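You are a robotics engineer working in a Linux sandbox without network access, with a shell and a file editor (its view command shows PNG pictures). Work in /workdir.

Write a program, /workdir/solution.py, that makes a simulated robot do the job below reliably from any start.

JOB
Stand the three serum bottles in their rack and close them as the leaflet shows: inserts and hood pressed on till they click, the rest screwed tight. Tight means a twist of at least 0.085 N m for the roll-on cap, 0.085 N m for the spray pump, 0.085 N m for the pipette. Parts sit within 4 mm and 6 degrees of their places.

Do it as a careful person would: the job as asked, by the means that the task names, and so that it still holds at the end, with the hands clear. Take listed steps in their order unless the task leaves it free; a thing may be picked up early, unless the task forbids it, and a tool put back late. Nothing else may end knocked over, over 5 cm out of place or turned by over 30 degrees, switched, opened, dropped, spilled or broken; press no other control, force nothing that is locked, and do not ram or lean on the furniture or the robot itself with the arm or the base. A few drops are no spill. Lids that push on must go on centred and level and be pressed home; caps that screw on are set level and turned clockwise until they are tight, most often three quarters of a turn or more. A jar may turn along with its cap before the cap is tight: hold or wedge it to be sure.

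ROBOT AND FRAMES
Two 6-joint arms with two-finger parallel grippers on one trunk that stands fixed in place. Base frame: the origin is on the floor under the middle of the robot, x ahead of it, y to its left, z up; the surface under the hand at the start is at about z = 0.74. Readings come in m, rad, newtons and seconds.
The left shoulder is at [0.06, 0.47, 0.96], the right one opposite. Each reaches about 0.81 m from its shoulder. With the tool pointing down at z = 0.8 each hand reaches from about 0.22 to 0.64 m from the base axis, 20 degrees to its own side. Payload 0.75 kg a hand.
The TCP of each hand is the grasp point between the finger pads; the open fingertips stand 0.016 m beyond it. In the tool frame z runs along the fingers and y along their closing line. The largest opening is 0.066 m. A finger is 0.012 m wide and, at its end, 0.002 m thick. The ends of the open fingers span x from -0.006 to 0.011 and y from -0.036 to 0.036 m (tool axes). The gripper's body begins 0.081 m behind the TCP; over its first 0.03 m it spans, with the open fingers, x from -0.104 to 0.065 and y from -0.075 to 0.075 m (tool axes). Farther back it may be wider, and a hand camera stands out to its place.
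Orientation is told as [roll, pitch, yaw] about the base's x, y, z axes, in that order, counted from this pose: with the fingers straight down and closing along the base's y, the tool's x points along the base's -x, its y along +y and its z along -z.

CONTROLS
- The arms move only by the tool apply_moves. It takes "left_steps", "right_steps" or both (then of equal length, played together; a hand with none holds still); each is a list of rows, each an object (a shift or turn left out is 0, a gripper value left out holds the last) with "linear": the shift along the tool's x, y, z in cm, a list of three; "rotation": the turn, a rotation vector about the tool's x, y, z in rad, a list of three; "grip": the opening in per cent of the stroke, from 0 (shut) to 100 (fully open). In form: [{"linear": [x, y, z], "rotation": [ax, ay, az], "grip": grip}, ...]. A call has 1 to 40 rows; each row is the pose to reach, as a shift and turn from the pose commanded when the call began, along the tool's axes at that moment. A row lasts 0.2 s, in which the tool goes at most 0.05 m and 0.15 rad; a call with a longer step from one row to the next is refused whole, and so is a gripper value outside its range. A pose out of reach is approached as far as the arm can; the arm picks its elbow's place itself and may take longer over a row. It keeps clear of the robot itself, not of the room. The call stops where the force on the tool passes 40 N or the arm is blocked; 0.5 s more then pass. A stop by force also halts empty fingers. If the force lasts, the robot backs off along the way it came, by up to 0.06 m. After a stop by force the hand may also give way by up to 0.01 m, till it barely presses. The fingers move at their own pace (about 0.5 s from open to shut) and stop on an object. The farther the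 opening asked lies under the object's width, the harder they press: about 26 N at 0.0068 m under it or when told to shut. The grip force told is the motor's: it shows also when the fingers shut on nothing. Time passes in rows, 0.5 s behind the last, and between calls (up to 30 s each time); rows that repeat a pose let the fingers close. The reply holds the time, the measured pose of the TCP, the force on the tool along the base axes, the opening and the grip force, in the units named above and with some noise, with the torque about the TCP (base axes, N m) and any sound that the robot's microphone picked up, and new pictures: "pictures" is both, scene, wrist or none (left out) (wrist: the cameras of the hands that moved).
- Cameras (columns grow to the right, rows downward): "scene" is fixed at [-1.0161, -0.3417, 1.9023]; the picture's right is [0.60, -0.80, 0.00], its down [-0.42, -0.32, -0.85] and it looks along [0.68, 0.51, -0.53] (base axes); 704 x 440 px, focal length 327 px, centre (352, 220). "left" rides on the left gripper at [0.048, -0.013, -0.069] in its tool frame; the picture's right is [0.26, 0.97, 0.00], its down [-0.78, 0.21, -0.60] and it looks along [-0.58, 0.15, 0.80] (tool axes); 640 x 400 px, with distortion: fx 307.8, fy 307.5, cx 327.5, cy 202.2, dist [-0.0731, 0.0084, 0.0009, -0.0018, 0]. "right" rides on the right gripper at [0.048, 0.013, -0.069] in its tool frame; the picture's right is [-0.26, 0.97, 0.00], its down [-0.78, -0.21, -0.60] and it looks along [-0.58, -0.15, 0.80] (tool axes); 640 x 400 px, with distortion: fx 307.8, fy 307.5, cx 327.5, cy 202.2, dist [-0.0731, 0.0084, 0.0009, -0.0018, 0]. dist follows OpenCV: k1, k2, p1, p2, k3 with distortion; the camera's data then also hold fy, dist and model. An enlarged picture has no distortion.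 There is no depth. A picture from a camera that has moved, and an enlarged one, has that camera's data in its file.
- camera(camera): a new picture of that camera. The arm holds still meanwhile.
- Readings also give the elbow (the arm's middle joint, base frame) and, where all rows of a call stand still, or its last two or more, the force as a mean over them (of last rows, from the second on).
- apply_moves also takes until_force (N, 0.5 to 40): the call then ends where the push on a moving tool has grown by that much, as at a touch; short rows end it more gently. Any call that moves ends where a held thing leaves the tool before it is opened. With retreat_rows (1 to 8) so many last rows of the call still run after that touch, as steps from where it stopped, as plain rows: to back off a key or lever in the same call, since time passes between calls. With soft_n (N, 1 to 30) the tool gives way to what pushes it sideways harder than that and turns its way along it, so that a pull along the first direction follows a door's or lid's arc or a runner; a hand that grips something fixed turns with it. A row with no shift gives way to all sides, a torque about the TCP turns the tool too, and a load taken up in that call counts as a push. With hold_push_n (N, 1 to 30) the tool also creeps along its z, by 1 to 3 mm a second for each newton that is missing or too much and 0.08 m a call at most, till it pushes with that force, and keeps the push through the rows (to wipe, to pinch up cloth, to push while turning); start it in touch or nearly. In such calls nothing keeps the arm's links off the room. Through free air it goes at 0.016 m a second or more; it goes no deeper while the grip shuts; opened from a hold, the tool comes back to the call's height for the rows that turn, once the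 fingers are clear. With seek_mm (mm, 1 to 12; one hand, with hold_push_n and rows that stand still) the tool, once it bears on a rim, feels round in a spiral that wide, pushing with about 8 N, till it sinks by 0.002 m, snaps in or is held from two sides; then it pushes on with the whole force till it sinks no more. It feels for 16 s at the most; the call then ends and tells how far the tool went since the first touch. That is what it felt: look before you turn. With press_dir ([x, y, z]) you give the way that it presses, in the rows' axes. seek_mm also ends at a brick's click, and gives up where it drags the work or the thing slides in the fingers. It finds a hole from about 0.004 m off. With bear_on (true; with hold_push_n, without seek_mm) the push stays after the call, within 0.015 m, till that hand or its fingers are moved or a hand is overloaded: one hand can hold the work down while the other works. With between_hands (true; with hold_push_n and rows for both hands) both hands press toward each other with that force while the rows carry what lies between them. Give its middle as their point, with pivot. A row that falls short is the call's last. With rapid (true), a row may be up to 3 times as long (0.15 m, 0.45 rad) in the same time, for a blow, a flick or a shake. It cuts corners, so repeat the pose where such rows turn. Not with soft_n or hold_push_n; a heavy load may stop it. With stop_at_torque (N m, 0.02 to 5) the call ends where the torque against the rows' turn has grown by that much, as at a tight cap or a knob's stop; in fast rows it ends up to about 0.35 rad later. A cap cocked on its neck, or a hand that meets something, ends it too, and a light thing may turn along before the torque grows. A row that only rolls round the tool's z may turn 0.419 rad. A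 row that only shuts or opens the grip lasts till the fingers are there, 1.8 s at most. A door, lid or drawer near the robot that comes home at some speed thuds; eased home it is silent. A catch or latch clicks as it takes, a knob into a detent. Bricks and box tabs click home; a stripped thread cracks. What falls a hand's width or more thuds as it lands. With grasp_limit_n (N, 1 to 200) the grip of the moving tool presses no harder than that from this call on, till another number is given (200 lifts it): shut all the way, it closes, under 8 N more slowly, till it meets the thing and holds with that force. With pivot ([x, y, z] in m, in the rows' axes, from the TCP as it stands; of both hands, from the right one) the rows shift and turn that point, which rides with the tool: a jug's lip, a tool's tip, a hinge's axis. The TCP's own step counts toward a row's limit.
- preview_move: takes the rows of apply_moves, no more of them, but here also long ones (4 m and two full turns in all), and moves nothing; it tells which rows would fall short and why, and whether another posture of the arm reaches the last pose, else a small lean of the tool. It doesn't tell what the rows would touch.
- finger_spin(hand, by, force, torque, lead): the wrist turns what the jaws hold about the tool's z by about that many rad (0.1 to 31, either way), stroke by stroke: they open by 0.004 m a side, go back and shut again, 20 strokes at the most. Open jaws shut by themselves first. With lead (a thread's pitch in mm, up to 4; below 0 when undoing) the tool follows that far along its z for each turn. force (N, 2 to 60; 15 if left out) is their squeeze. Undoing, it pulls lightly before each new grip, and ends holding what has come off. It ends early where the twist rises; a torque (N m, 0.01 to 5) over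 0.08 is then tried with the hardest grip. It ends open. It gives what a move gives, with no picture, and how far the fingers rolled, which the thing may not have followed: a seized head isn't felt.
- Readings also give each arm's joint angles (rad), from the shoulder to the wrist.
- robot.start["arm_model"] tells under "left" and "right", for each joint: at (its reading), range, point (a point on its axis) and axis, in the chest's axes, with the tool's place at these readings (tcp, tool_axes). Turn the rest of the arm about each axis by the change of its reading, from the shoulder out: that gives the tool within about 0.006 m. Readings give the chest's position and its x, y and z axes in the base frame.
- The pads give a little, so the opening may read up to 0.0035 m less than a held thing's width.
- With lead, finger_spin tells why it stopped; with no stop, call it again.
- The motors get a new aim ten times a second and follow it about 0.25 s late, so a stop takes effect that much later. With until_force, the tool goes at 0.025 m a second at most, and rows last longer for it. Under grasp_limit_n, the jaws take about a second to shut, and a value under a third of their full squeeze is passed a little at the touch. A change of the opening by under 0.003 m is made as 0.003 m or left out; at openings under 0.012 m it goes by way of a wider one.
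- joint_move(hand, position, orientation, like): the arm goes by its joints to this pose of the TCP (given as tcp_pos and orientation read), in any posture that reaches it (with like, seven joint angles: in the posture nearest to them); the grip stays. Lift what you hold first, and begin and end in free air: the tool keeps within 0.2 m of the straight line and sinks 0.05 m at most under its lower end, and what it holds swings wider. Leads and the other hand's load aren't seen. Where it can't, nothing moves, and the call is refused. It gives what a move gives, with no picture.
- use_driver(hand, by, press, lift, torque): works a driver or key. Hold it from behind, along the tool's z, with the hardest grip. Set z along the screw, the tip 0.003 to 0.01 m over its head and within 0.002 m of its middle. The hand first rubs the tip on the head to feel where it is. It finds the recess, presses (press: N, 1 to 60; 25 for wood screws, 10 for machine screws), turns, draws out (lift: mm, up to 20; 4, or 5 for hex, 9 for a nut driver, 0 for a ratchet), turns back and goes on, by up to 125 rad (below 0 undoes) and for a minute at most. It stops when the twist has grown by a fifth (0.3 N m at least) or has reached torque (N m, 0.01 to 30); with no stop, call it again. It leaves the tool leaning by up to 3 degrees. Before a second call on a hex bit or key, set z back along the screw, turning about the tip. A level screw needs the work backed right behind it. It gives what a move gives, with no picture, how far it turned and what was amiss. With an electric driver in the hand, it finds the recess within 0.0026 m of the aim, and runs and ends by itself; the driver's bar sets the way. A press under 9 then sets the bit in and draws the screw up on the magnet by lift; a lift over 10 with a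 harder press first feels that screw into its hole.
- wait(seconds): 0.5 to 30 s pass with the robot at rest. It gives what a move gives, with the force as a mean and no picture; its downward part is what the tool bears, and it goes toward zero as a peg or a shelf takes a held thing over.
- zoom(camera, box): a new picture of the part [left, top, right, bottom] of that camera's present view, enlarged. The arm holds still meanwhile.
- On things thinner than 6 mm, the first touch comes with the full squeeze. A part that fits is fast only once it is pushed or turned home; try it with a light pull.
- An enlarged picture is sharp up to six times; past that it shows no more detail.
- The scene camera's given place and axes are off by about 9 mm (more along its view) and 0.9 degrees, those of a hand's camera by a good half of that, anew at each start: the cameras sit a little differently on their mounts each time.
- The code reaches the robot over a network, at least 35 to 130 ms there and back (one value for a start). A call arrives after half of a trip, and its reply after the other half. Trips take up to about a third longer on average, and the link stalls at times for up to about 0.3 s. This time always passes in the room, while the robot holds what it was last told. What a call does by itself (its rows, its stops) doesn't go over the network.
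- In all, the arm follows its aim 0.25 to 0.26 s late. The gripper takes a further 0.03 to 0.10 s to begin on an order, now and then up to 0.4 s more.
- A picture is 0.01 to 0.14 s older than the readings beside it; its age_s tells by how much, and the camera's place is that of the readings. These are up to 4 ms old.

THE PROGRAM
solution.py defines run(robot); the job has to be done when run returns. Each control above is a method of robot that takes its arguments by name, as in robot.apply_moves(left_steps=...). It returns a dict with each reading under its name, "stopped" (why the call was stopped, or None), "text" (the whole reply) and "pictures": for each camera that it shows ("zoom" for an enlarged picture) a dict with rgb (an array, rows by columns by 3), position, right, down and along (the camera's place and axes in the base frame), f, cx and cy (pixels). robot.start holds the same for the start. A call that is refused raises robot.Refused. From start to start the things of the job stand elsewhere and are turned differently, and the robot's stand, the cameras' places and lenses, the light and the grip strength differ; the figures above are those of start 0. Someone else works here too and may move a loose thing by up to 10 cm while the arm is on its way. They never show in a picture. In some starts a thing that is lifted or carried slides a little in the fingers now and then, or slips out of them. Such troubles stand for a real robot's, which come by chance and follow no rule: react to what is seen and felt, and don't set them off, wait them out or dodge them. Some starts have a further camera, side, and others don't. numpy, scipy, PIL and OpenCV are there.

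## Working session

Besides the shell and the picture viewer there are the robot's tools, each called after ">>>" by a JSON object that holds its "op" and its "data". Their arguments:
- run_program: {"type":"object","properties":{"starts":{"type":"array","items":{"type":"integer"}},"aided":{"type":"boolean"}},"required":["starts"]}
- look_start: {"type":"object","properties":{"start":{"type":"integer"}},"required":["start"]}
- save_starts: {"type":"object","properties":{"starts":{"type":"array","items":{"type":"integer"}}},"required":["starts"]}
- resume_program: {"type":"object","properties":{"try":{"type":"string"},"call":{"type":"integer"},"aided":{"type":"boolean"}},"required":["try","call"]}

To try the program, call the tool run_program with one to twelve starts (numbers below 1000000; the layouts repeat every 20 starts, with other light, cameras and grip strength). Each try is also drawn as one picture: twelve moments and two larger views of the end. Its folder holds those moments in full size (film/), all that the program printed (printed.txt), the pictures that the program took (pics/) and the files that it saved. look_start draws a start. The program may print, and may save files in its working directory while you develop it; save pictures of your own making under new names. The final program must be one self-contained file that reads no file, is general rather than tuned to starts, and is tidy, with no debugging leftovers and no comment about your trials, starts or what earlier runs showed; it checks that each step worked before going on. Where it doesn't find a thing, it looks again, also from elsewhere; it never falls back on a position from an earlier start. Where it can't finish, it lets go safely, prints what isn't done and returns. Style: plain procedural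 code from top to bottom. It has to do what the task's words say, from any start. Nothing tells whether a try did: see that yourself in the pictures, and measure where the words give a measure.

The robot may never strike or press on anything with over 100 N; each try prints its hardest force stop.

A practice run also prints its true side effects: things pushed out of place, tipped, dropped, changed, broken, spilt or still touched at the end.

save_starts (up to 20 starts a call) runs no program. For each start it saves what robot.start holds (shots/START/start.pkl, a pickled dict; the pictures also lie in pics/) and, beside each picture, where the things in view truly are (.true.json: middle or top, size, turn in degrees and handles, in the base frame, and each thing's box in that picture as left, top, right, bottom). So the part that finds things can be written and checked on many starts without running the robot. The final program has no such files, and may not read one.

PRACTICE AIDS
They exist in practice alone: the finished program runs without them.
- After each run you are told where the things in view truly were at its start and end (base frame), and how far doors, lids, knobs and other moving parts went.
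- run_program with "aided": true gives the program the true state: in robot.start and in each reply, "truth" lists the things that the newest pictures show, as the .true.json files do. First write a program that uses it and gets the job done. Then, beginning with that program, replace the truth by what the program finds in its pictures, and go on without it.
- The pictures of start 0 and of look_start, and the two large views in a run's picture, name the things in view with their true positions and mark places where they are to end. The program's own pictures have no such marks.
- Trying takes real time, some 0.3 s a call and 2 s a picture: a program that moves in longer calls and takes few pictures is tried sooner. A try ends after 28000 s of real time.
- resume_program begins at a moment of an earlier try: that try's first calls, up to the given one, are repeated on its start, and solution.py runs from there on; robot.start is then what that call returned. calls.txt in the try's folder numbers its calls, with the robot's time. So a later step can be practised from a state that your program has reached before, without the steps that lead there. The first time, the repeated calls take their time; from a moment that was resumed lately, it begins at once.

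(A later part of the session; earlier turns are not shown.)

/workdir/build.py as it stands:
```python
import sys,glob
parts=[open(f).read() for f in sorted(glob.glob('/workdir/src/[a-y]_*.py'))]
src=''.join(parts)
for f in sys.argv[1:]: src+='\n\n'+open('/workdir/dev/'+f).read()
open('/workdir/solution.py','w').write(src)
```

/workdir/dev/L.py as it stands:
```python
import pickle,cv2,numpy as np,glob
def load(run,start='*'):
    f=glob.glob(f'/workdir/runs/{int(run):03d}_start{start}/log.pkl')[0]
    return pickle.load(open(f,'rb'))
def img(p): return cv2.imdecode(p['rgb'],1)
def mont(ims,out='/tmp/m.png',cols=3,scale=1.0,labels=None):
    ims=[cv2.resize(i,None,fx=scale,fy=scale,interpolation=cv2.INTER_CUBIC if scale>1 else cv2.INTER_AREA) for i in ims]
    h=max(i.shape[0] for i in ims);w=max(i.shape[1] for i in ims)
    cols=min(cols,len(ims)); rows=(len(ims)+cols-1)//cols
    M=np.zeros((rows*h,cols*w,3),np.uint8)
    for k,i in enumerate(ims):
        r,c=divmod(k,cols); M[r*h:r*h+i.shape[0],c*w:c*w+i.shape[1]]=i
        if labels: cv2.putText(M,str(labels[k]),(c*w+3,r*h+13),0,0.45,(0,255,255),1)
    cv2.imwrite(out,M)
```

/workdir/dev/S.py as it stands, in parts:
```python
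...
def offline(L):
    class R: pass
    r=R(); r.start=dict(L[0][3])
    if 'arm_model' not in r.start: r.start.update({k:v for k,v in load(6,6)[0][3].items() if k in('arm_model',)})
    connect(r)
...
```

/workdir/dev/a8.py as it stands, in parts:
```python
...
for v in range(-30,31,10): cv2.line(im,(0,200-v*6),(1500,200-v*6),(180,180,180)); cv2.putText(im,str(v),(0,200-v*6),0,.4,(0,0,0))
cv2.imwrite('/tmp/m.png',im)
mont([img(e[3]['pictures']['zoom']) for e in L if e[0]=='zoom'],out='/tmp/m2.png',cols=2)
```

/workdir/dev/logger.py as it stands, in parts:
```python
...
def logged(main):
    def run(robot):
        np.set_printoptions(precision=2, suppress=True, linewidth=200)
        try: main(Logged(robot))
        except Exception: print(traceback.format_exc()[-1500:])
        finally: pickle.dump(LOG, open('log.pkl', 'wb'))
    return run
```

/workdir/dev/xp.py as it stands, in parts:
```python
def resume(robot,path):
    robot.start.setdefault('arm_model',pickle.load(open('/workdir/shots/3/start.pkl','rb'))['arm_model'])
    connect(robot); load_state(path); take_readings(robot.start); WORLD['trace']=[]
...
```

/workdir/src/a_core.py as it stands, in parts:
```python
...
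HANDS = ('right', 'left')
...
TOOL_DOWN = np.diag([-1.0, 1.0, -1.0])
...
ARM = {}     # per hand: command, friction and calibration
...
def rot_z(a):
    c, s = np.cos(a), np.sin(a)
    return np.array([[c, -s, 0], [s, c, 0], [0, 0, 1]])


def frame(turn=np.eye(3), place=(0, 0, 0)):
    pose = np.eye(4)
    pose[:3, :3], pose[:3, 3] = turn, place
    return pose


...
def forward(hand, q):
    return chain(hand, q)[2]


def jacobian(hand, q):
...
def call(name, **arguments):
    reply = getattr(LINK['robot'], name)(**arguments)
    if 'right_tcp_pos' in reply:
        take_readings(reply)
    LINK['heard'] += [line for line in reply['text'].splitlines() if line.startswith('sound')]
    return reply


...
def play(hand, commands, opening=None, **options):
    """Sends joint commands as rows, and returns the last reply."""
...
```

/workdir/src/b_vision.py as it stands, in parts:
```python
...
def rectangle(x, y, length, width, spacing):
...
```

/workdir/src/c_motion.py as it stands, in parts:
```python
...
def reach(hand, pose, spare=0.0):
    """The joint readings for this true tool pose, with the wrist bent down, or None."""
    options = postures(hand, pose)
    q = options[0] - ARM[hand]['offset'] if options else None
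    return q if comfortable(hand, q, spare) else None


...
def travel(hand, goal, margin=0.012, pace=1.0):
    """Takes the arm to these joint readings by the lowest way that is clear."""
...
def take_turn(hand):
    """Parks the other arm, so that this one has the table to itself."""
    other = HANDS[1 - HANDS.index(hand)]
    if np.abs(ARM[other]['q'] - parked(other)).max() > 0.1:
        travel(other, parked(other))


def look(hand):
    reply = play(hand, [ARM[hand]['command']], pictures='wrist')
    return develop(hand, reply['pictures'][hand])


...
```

```bash
cd /workdir
cd dev; python3 -c "
from S import *
L=load(13,3)
for i,l in enumerate(L):
    tr=l[3].get('truth')
    if 'right_tcp_pos' in l[3] and (28<i<40 or i>62): print(i,l[1][-25:],l[3].get('right_tcp_pos'),l[3].get('right_orientation'),l[3].get('right_ft_force'),[(t['name'][:3],t['centre'],t['yaw'],t['tilt']) for t in (tr or []) if ('rose' if i>40 else 'lemon') in t['name']])
print([t for t in L[-1][3]['truth'] if 'rack' in t['name']])
"
```

```text
29 main/settle/slide/follow [0.4834, -0.2687, 0.8287] [-0.019, 0.021, 0.145] [0.2, 0.1, -1.2] [('lem', [0.48, -0.268, 0.816], -87.0, 0), ('cut', [0.325, 0.35, 0.757], -90.0, 0)]
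30 main/settle/slide/follow [0.4835, -0.2691, 0.8286] [-0.017, 0.021, 0.143] [1.3, 0.9, -1.0] [('lem', [0.481, -0.268, 0.816], -87.0, 0), ('cut', [0.325, 0.35, 0.757], -90.0, 0)]
31 main [0.4858, -0.2698, 0.8188] [-0.023, 0.04, 0.128] [0.2, 1.5, 6.6] [('lem', [0.483, -0.269, 0.806], -88.0, 2), ('cut', [0.325, 0.35, 0.757], -90.0, 0)]
32 main [0.4858, -0.2698, 0.8188] [-0.023, 0.04, 0.129] [-0.3, 0.9, 5.7] [('lem', [0.483, -0.269, 0.806], -88.0, 2), ('cut', [0.325, 0.35, 0.757], -90.0, 0)]
33 main/anchor [0.4858, -0.2698, 0.8189] [-0.023, 0.04, 0.131] [-0.4, 0.0, 2.5] [('lem', [0.483, -0.269, 0.806], -88.0, 2), ('cut', [0.325, 0.35, 0.757], -90.0, 0)]
34 main/set_fingers [0.4856, -0.2694, 0.819] [-0.019, 0.04, 0.129] [0.9, 1.2, -0.2] [('lem', [0.481, -0.265, 0.804], -88.0, 8), ('cut', [0.325, 0.35, 0.757], -90.0, 0)]
35 main/slide/follow [0.486, -0.2704, 0.8674] [-0.023, 0.044, 0.126] [0.8, 0.5, -0.7] [('lem', [0.481, -0.268, 0.788], -87.0, 0), ('cut', [0.325, 0.35, 0.757], -90.0, 0)]
36 ick/inspect/travel/follow [0.3376, -0.0457, 0.8672] [0.113, 0.042, 0.512] [-3.6, -4.2, -0.8] [('lem', [0.481, -0.268, 0.788], -87.0, 0)]
37 main/xpick/inspect/look [0.3377, -0.0456, 0.8673] [0.113, 0.042, 0.512] [-4.3, -5.0, 0.0] [('lem', [0.481, -0.268, 0.788], -87.0, 0)]
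39 ick/inspect/travel/follow [0.3388, -0.1389, 0.8693] [0.55, -0.534, 1.004] [2.6, 1.7, -0.8] [('lem', [0.481, -0.268, 0.788], -87.0, 0), ('cut', [0.325, 0.35, 0.757], -90.0, 0)]
63 main/settle/slide/follow [0.4834, -0.2074, 0.8316] [-0.026, 0.019, 0.14] [5.2, 3.3, -1.2] [('ros', [0.479, -0.206, 0.814], 93.0, 0)]
64 main/settle/slide/follow [0.482, -0.2072, 0.833] [-0.024, 0.029, 0.136] [-0.1, -0.2, -0.9] [('ros', [0.477, -0.206, 0.816], 93.0, 1)]
65 main/settle/slide/follow [0.4829, -0.2082, 0.833] [-0.031, 0.024, 0.134] [0.7, 0.7, -1.7] [('ros', [0.478, -0.207, 0.816], 93.0, 1)]
66 main/settle/slide/follow [0.4806, -0.2084, 0.8309] [-0.028, 0.031, 0.135] [-4.2, -2.8, -1.7] [('ros', [0.476, -0.207, 0.814], 93.0, 1)]
67 main/settle/slide/follow [0.4819, -0.2079, 0.8313] [-0.028, 0.026, 0.136] [-1.6, -0.6, -2.2] [('ros', [0.477, -0.207, 0.814], 93.0, 1)]
68 main/settle/slide/follow [0.4836, -0.207, 0.8334] [-0.024, 0.021, 0.136] [1.1, 0.5, -1.1] [('ros', [0.479, -0.205, 0.816], 93.0, 0)]
69 main/settle/slide/follow [0.4817, -0.208, 0.8306] [-0.026, 0.024, 0.136] [0.2, -0.9, -0.5] [('ros', [0.477, -0.207, 0.814], 93.0, 1)]
70 main [0.4851, -0.2103, 0.8233] [-0.035, 0.064, 0.119] [4.2, 2.0, 5.9] [('ros', [0.479, -0.209, 0.806], 92.0, 3)]
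71 main [0.485, -0.2103, 0.8233] [-0.035, 0.064, 0.119] [2.9, 2.7, 4.1] [('ros', [0.479, -0.209, 0.806], 92.0, 3)]
72 main/anchor [0.485, -0.2102, 0.8233] [-0.035, 0.064, 0.119] [-0.6, 0.7, 0.2] [('ros', [0.479, -0.209, 0.806], 92.0, 3)]
73 main/set_fingers [0.4851, -0.2101, 0.8235] [-0.033, 0.065, 0.119] [-3.0, -1.9, -1.7] [('ros', [0.478, -0.205, 0.804], 92.0, 7)]
74 main/slide/follow [0.4884, -0.2086, 0.8707] [-0.031, 0.066, 0.113] [7.4, 3.3, 0.2] [('ros', [0.478, -0.208, 0.788], 93.0, 0)]
[{'name': 'bottle rack', 'centre': [0.478, -0.209, 0.757], 'size': [0.19, 0.076, 0.034], 'yaw': 93.0, 'tilt': 0, 'foot_top_z': [0.74, 0.774]}]
```

```bash
cd /workdir
cd dev; cat > g1.py <<'E'
from S import *
for run,st in ((8,3),(8,1),(13,3),(6,12)):
  L=load(run,st); offline(L)
  for h in HANDS:
    X=[];Y=[];Q=[]
    for i in range(1,len(L)-1):
        if 'right_tcp_pos' not in L[i][3] or L[i+1][4] is None: continue
        a=L[i+1][4]['arm'][h]
        if a['command'] is None or h+'_steps' not in L[i][2] or L[i][3]['stopped'] or 'seek_mm' in L[i][2]: continue
        r=L[i][3]; w=np.r_[r[h+'_ft_force'],r[h+'_torque']]
        X.append(a['command']-a['q']); Y.append(-jacobian(h,a['q']).T@w); Q.append(a['q'])
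    if len(X)<20: continue
    X=np.array(X);Y=np.array(Y);Q=np.array(Q)
    print(run,st,h,len(X))
    for j in range(6):
        g=[np.ones(len(X)),np.sin(Q[:,1]+0.197),np.sin(Q[:,1]+Q[:,2])] if j in(1,2) else [np.ones(len(X))]
        A=np.c_[X[:,j],np.array(g).T]; c=np.linalg.lstsq(A,Y[:,j],rcond=None)[0]
        print('   j',j,'kp',c.round(2),'res %.3f'%np.std(A@c-Y[:,j]),'std lag %.1f'%(X[:,j].std()*1000),'tau mean %.2f std %.2f'%(Y[:,j].mean(),Y[:,j].std()))
E
python3 g1.py 2>&1 | head -60
```

```text
8 3 right 82
   j 0 kp [5.4  0.14] res 0.352 std lag 1.8 tau mean 0.14 std 0.35
   j 1 kp [-10.89  -1.21  -0.37   1.06] res 0.392 std lag 8.0 tau mean -0.18 std 0.40
   j 2 kp [95.59 -1.76 -0.88  2.78] res 0.804 std lag 4.6 tau mean 0.04 std 0.92
   j 3 kp [ 8.67 -0.01] res 0.113 std lag 5.8 tau mean -0.01 std 0.12
   j 4 kp [48.19  0.18] res 0.665 std lag 3.2 tau mean 0.09 std 0.68
   j 5 kp [ 1.08 -0.  ] res 0.025 std lag 5.5 tau mean -0.00 std 0.03
8 3 left 52
   j 0 kp [39.17 -0.05] res 0.379 std lag 1.5 tau mean -0.05 std 0.38
   j 1 kp [11.25 -1.73  0.28  1.64] res 0.641 std lag 7.5 tau mean -0.19 std 0.65
   j 2 kp [140.34  -6.34   0.8    6.94] res 0.854 std lag 4.4 tau mean 0.04 std 1.04
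   j 3 kp [ 5.33 -0.  ] res 0.096 std lag 4.7 tau mean 0.00 std 0.10
   j 4 kp [-6.79  0.12] res 0.766 std lag 3.1 tau mean 0.14 std 0.77
   j 5 kp [ 1.19 -0.01] res 0.026 std lag 4.8 tau mean -0.01 std 0.03
8 1 right 81
   j 0 kp [ 7.51 -0.05] res 0.360 std lag 1.7 tau mean -0.05 std 0.36
   j 1 kp [ 9.58 -0.36 -0.08  0.38] res 0.457 std lag 6.1 tau mean -0.21 std 0.46
   j 2 kp [14.27  0.16 -0.38  0.2 ] res 0.918 std lag 5.2 tau mean 0.07 std 0.93
   j 3 kp [-1.35 -0.01] res 0.111 std lag 3.6 tau mean -0.01 std 0.11
   j 4 kp [48.53  0.17] res 0.676 std lag 3.8 tau mean 0.13 std 0.70
   j 5 kp [0.26 0.  ] res 0.029 std lag 3.7 tau mean 0.00 std 0.03
8 1 left 52
   j 0 kp [14.48 -0.02] res 0.425 std lag 1.5 tau mean -0.02 std 0.43
   j 1 kp [-5.19  0.64 -0.39 -0.76] res 0.542 std lag 6.7 tau mean -0.21 std 0.55
   j 2 kp [97.83  4.9  -0.47 -4.17] res 0.857 std lag 5.1 tau mean -0.04 std 1.03
   j 3 kp [ 9.07 -0.03] res 0.127 std lag 3.7 tau mean -0.02 std 0.13
   j 4 kp [45.13  0.06] res 0.779 std lag 3.4 tau mean 0.02 std 0.79
   j 5 kp [ 1.11 -0.01] res 0.024 std lag 3.2 tau mean -0.01 std 0.02
13 3 right 60
   j 0 kp [ 5.33 -0.04] res 0.283 std lag 1.1 tau mean -0.04 std 0.28
   j 1 kp [-9.75  1.53  1.63 -3.73] res 0.465 std lag 3.3 tau mean -0.40 std 0.49
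   j 2 kp [84.95  5.32 -0.04 -5.66] res 0.797 std lag 3.4 tau mean -0.21 std 0.92
   j 3 kp [-0.33 -0.01] res 0.112 std lag 2.8 tau mean -0.01 std 0.11
   j 4 kp [53.88  0.07] res 0.562 std lag 3.4 tau mean -0.01 std 0.59
   j 5 kp [0.75 0.  ] res 0.024 std lag 2.2 tau mean 0.00 std 0.02
Traceback (most recent call last):
  File "/workdir/dev/g1.py", line 7, in <module>
    if 'right_tcp_pos' not in L[i][3] or L[i+1][4] is None: continue
                                         ~~~~~~^^^
IndexError: tuple index out of range
```

```bash
cd /workdir/dev; cat > g2.py <<'E'
from S import *
import matplotlib; matplotlib.use('Agg'); import matplotlib.pyplot as plt
fig,ax=plt.subplots(3,6,figsize=(18,8))
for run,st in ((8,3),(13,3),(8,1)):
  L=load(run,st); offline(L); h='right'
  X=[];Y=[];D=[];C=[]; qp=None; last=np.zeros(6)
  for i in range(1,len(L)-1):
        if 'right_tcp_pos' not in L[i][3]: continue
        a=L[i+1][4]['arm'][h]; q=a['q']
        d=q-qp if qp is not None else q*0; qp=q
        if a['command'] is None or h+'_steps' not in L[i][2] or L[i][3]['stopped'] or 'seek_mm' in L[i][2] or len(L[i][2][h+'_steps'])<2: continue
        r=L[i][3]; w=np.r_[r[h+'_ft_force'],r[h+'_torque']]
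        X.append(a['command']-a['q']); Y.append(-jacobian(h,a['q']).T@w); D.append(d)
  X=np.array(X);Y=np.array(Y);D=np.array(D)
  for j in range(6):
    ax[0,j].plot(np.arcsinh(D[:,j]*1000),Y[:,j],'.'); ax[1,j].plot(X[:,j]*1000,Y[:,j],'.'); ax[2,j].plot(np.arcsinh(D[:,j]*1000),X[:,j]*1000,'.')
plt.tight_layout(); plt.savefig('/tmp/m.png',dpi=70)
E
python3 g2.py
```

```text
Traceback (most recent call last):
  File "/workdir/dev/g2.py", line 2, in <module>
    import matplotlib; matplotlib.use('Agg'); import matplotlib.pyplot as plt
    ^^^^^^^^^^^^^^^^^
ModuleNotFoundError: No module named 'matplotlib'
```

```bash
cd /workdir/dev; cat >> S.py <<'E'
def scat(series,w=300,h=230,title='',line=False):
    o=np.full((h,w,3),255,np.uint8); xs=np.concatenate([np.ravel(s[0]) for s in series]); ys=np.concatenate([np.ravel(s[1]) for s in series])
    x0,x1,y0,y1=xs.min(),xs.max()+1e-9,ys.min(),ys.max()+1e-9
    f=lambda x,y:(int(8+(x-x0)/(x1-x0)*(w-16)),int(h-16-(y-y0)/(y1-y0)*(h-36)))
    cv2.line(o,f(0,y0),f(0,y1),(200,200,200)); cv2.line(o,f(x0,0),f(x1,0),(200,200,200))
    for s,c in zip(series,[(200,0,0),(0,0,220),(0,150,0),(0,140,220),(160,0,160),(0,0,0)]*9):
        p=[f(x,y) for x,y in zip(s[0],s[1])]
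        for a in p: cv2.circle(o,a,2,c,-1)
        if line: cv2.polylines(o,[np.array(p)],False,c)
    cv2.putText(o,'%s x[%.3g,%.3g] y[%.3g,%.3g]'%(title,x0,x1,y0,y1),(3,12),0,0.38,(0,0,0),1); cv2.rectangle(o,(0,0),(w-1,h-1),(0,0,0))
    return o
E
python3 - <<'E'
s=open('g2.py').read()
s=s.replace("import matplotlib; matplotlib.use('Agg'); import matplotlib.pyplot as plt\nfig,ax=plt.subplots(3,6,figsize=(18,8))","A=[]")
s=s[:s.index("  for j in range(6):")]+"""  A.append((X,Y,D))
mont([scat([(np.arcsinh(D[:,j]*1000),Y[:,j]) for X,Y,D in A],250,title='tau/move') for j in range(6)]+[scat([(X[:,j]*1000,Y[:,j]) for X,Y,D in A],250,title='tau/lag') for j in range(6)]+[scat([(np.arcsinh(D[:,j]*1000),X[:,j]*1000) for X,Y,D in A],250,title='lag/move') for j in range(6)],cols=6)
"""
open('g2.py','w').write(s)
E
python3 g2.py
```

```text
(no output)
```

View /tmp/m.png

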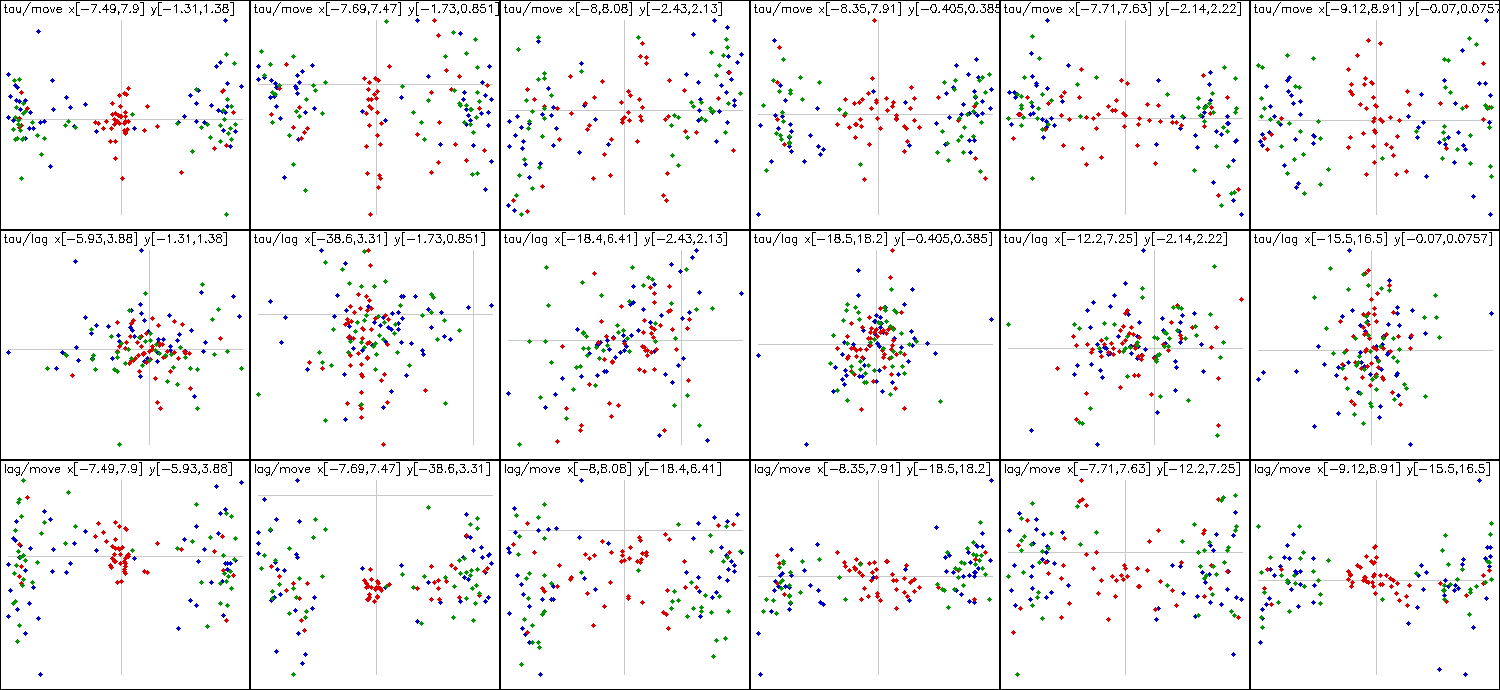

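```bash
cd /workdir; cat > dev/e6.py <<'E'
def main(robot):
    resume(robot,'/workdir/dev/sv3.pkl'); h='right'; take_turn(h)
    T=frame(rot_z(0.4)@TOOL_DOWN,(0.48,-0.2,0.87)); travel(h,reach(h,T)); call('wait',seconds=3)
    c0=ARM[h]['command'].copy(); step=np.array([1,3,2,1,1,1])*0.001
    for k in list(range(1,13))+list(range(11,-13,-1))+list(range(-11,5))+[4]*5:
        play(h,[c0+step*k]*2)
run=logged(main)
E
python3 build.py logger.py xp.py e6.py
```

```text
(no output)
```

>>> {"op": "resume_program", "data": {"try": "008_start3", "call": 137}}

```text
start 3: the program ran to its end; ended at 457 s after 60 calls; force stops 0; side effects: none; picture: runs/016_start3/film.png
truly, at the start (base frame, m): bottle rack middle [0.478, -0.208, 0.757], turned 93.0 degrees; lemon serum bottle middle [0.358, -0.113, 0.776], turned -57.0 degrees; rose serum bottle middle [0.343, -0.046, 0.776], turned 147.0 degrees; turmeric serum bottle middle [0.489, 0.075, 0.776], turned -34.0 degrees; roller ball middle [0.572, -0.126, 0.749], turned -150.0 degrees; roll-on cap middle [0.574, -0.216, 0.753], turned 67.0 degrees; spray pump middle [0.378, -0.24, 0.753], turned -82.0 degrees; pump hood middle [0.416, -0.043, 0.753], turned 93.0 degrees; neck wiper middle [0.398, 0.108, 0.746], turned 178.0 degrees; pipette middle [0.494, -0.012, 0.753], turned -115.0 degrees; honey pot middle [0.35, 0.165, 0.766], turned -90.0 degrees; flour pot middle [0.44, 0.165, 0.763], turned -90.0 degrees; pipette block middle [0.46, -0.34, 0.766], turned -90.0 degrees; juice beaker middle [0.35, 0.245, 0.765], turned -90.0 degrees; cork stopper middle [0.525, 0.165, 0.75], turned -90.0 degrees; strainer middle [0.45, 0.245, 0.75], turned -90.0 degrees
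truly, at the end (base frame, m): bottle rack middle [0.478, -0.208, 0.757], turned 93.0 degrees; lemon serum bottle middle [0.358, -0.113, 0.776], turned -57.0 degrees; rose serum bottle middle [0.343, -0.046, 0.776], turned 147.0 degrees; turmeric serum bottle middle [0.489, 0.075, 0.776], turned -34.0 degrees; roller ball middle [0.572, -0.126, 0.749], turned -150.0 degrees; roll-on cap middle [0.574, -0.216, 0.753], turned 67.0 degrees; spray pump middle [0.378, -0.24, 0.753], turned -82.0 degrees; pump hood middle [0.416, -0.043, 0.753], turned 93.0 degrees; neck wiper middle [0.398, 0.108, 0.746], turned 178.0 degrees; pipette middle [0.494, -0.012, 0.753], turned -115.0 degrees; pipette block middle [0.46, -0.34, 0.766], turned -90.0 degrees; serum leaflet middle [0.743, -0.124, 0.873], turned -84.0 degrees; stirring spoon middle [0.331, 0.54, 0.761], turned -90.0 degrees; cut lemon middle [0.325, 0.35, 0.757], turned -90.0 degrees; spoon rest middle [0.33, 0.545, 0.747], turned -90.0 degrees; mask board middle [0.475, 0.45, 0.76], turned -90.0 degrees
```

```bash
cd /workdir/dev; cat > g3.py <<'E'
from S import *
L=load(16,3); offline(L); h='right'
C=[];Q=[];F=[]
for l in L[3:]:
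    if l[4] is None: continue
    a=l[4]['arm'][h]; C.append(a['command']); Q.append(a['q']); F.append(np.r_[l[3]['right_ft_force'],l[3]['right_torque']])
C=np.array(C)[-58:];Q=np.array(Q)[-58:];F=np.array(F)[-58:]
mont([scat([((C[:,j]-C[0,j])*1000,(Q[:,j]-C[0,j])*1000)],400,300,'j%d'%j,True) for j in range(6)]+[scat([(np.arange(58),F[:,k]) for k in ks],400,300,'F',True) for ks in ((0,1,2),(3,4,5))],cols=4)
print(a['sag']*1000,a['drag']*1000)
E
python3 g3.py
```

```text
[ -2.07 -20.17  -2.61   2.68  -2.25  -0.07] [ 3.18 10.83  6.99  3.41  2.15  3.16]
```

View /tmp/m.png

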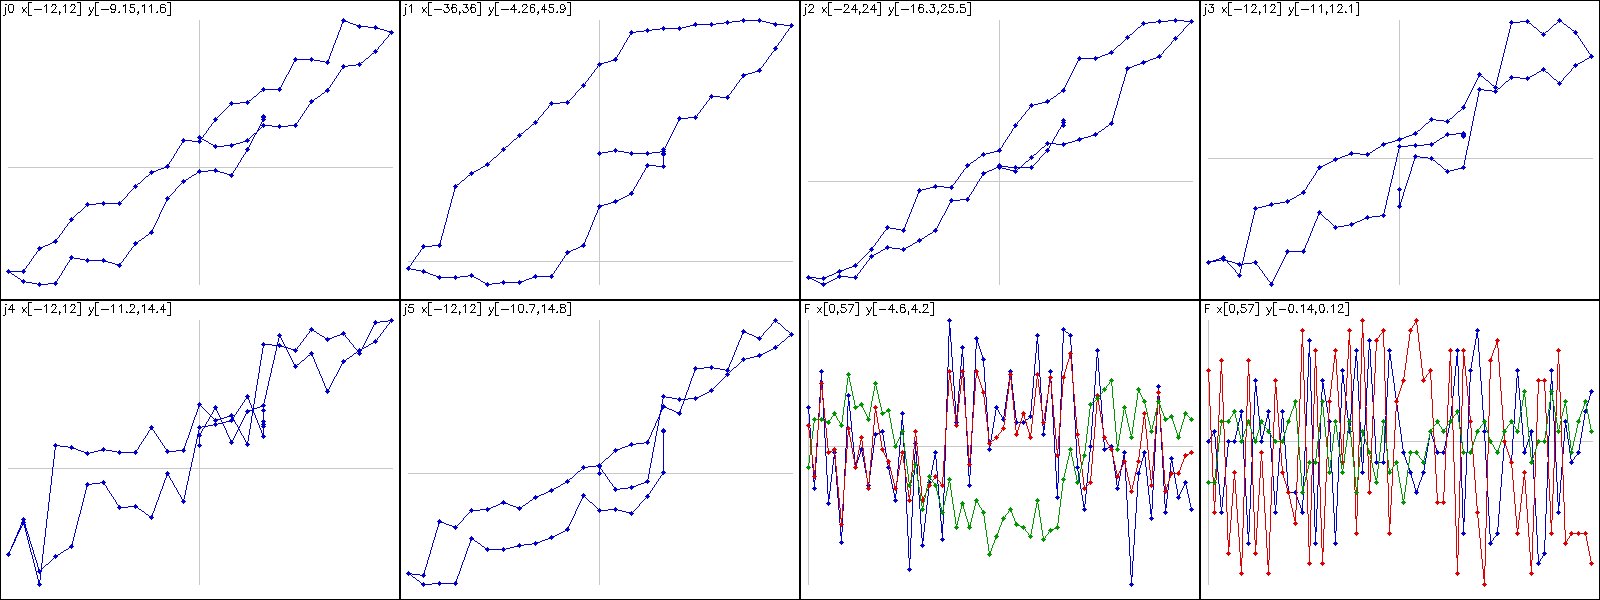

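```bash
cd /workdir/dev; cat >> g3.py <<'E'
R=rot_z(C[0,0]).T
P=np.array([R@forward(h,c)[:3,3] for c in C])*1000; M=np.array([R@forward(h,c)[:3,3] for c in Q])*1000
raw=np.array([l[3]['right_joint angles'] for l in L[3:]])[-59:-1]
for k in range(8,34): print(k,((C[k]-C[0])*1000).round(),((Q[k]-Q[0])*1000).round(1),(P[k]-P[0]).round(1),(M[k]-M[0]).round(1),((raw[k]-raw[0])[[0,1,3,4,5,6]]*1000).round())
E
python3 g3.py
```

```text
[ -2.07 -20.17  -2.61   2.68  -2.25  -0.07] [ 3.18 10.83  6.99  3.41  2.15  3.16]
8 [ 7. 21. 14.  7.  7.  7.] [ 3.2 10.7  6.6  9.8  8.9  8. ] [ -7.6   4.7 -14.2] [-4.9  3.4 -7. ] [ 3. 10. 16. 11.  5.  9.]
9 [ 8. 24. 16.  8.  8.  8.] [ 4.  10.6 15.3  9.7  5.2  9.5] [ -8.8   5.4 -16.2] [-6.9  3.8 -9.3] [ 5. 16. 16. 11.  9. 10.]
10 [ 9. 27. 18.  9.  9.  9.] [ 5.9 14.7 16.2 10.5  8.2 10.9] [ -9.9   6.1 -18.2] [ -8.2   4.8 -11.5] [ 5. 16. 19. 11.  9. 10.]
11 [10. 30. 20. 10. 10. 10.] [ 6.1 15.7 17.3  9.3  9.2 11.3] [-11.    6.7 -20.2] [ -8.8   4.7 -12.2] [ 7. 19. 21. 12. 10. 12.]
12 [11. 33. 22. 11. 11. 11.] [ 7.1 19.9 20.  10.8 10.1 12.1] [-12.2   7.4 -22.1] [-10.4   5.5 -15. ] [ 8. 24. 23. 12. 12. 14.]
13 [12. 36. 24. 12. 12. 12.] [ 8.6 24.4 22.7 11.7 12.2 13.4] [-13.4   8.1 -24.1] [-12.2   6.3 -17.8] [ 8. 24. 23. 16. 12. 14.]
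14 [11. 33. 22. 11. 11. 11.] [ 9.  24.4 23.  13.8 11.9 14.8] [-12.2   7.4 -22.1] [-12.2   6.9 -17.9] [ 8. 24. 23. 16.  9. 14.]
15 [10. 30. 20. 10. 10. 10.] [ 9.1 25.2 22.8 14.8  8.9 13. ] [-11.    6.7 -20.2] [-11.6   7.1 -18.3] [ 8. 24. 23. 16. 10. 14.]
16 [ 9. 27. 18.  9.  9.  9.] [ 9.6 25.4 22.4 13.6 10.9 13.7] [ -9.9   6.1 -18.2] [-11.9   7.1 -18.2] [ 5. 24. 21. 16.  9. 10.]
17 [ 8. 24. 16.  8.  8.  8.] [ 6.2 24.8 20.2 14.7 10.2  9.9] [ -8.8   5.4 -16.2] [-11.    5.7 -17.4] [ 5. 24. 18. 16. 10. 10.]
18 [ 7. 21. 14.  7.  7.  7.] [ 6.5 24.5 17.9 14.6 11.2 10.2] [ -7.6   4.7 -14.2] [-10.4   5.9 -16.6] [ 5. 24. 18. 11. 10. 10.]
19 [ 6. 18. 12.  6.  6.  6.] [ 6.5 24.5 16.9  8.9  9.2 10.1] [ -6.5   4.1 -12.2] [ -9.7   4.8 -16.4] [ 3. 24. 18. 11. 10.  7.]
20 [ 5. 15. 10.  5.  5.  5.] [ 4.1 23.7 16.9 10.   9.7  5.7] [ -5.4   3.4 -10.2] [ -9.7   3.9 -16. ] [ 3. 24. 12.  7.  9.  7.]
21 [ 4. 12.  8.  4.  4.  4.] [ 4.1 23.8 11.8  7.2  9.8  6.5] [-4.3  2.7 -8.2] [ -8.1   3.3 -14.7] [ 3. 24. 11.  7.  0.  3.]
22 [3. 9. 6. 3. 3. 3.] [ 3.1 23.4 10.1  6.   0.1  3. ] [-3.2  2.  -6.1] [ -5.6   2.6 -14.2] [ 3. 23. 11.  7.  3.  3.]
23 [2. 6. 4. 2. 2. 2.] [ 3.  22.9  9.5  6.1  2.9  2.8] [-2.1  1.4 -4.1] [ -5.9   2.6 -13.8] [ 1. 17.  7.  5.  3.  3.]
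24 [1. 3. 2. 1. 1. 1.] [ 1.8 17.8  6.3  4.9  2.4  2.2] [-1.1  0.7 -2.1] [ -4.3   1.8 -10.5] [ 0. 17.  2.  5.  5.  2.]
25 [0. 0. 0. 0. 0. 0.] [ 0.1 16.9  2.4  4.4  3.9  0.8] [0. 0. 0.] [-3.2  0.8 -9. ] [ 0. 14.  2.  5.  0.  0.]
26 [-1. -3. -2. -1. -1. -1.] [ 0.1 12.8  1.7  3.9 -0.5  0.6] [ 1.1 -0.7  2.1] [-1.7  0.8 -6.8] [-2. 10.  0.  4.  0.  0.]
27 [-2. -6. -4. -2. -2. -2.] [-1.9  9.7 -0.   3.1 -0.6 -0.8] [ 2.1 -1.4  4.1] [-0.8 -0.4 -4.8] [-2.  9. -3.  4.  2. -2.]
28 [-3. -9. -6. -3. -3. -3.] [-2.4  9.4 -3.5  3.1  1.7 -1.6] [ 3.1 -2.1  6.2] [-0.2 -0.6 -3.7] [-4.  5. -3.  4.  0. -2.]
29 [ -4. -12.  -8.  -4.  -4.  -4.] [-3.5  5.8 -3.4  2.6 -0.7 -2.3] [ 4.1 -2.8  8.3] [ 0.6 -1.2 -2. ] [-6.  3. -3.  2.  0. -3.]
30 [ -5. -15. -10.  -5.  -5.  -5.] [-4.8  3.4 -4.   2.  -0.7 -3.4] [ 5.2 -3.4 10.4] [ 1.  -2.  -0.6] [ -6.   0. -10.   2.   0.  -3.]
31 [ -6. -18. -12.  -6.  -6.  -6.] [ -4.9   0.7 -10.3  -0.2  -0.4  -2.8] [ 6.2 -4.1 12.5] [ 3.2 -2.5  2.5] [ -6.  -2. -10.   0.   0.  -3.]
32 [ -7. -21. -14.  -7.  -7.  -7.] [-4.9 -2.  -9.8 -1.  -0.8 -3.4] [ 7.1 -4.8 14.6] [ 3.3 -2.6  3.7] [ -7.  -4. -12.   0.   0.  -3.]
33 [ -8. -24. -16.  -8.  -8.  -8.] [ -6.1  -3.8 -13.4  -1.3  -0.2  -3.5] [ 8.1 -5.5 16.7] [ 4.5 -3.3  5.6] [ -9.  -7. -16.   0.   0.  -5.]
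```

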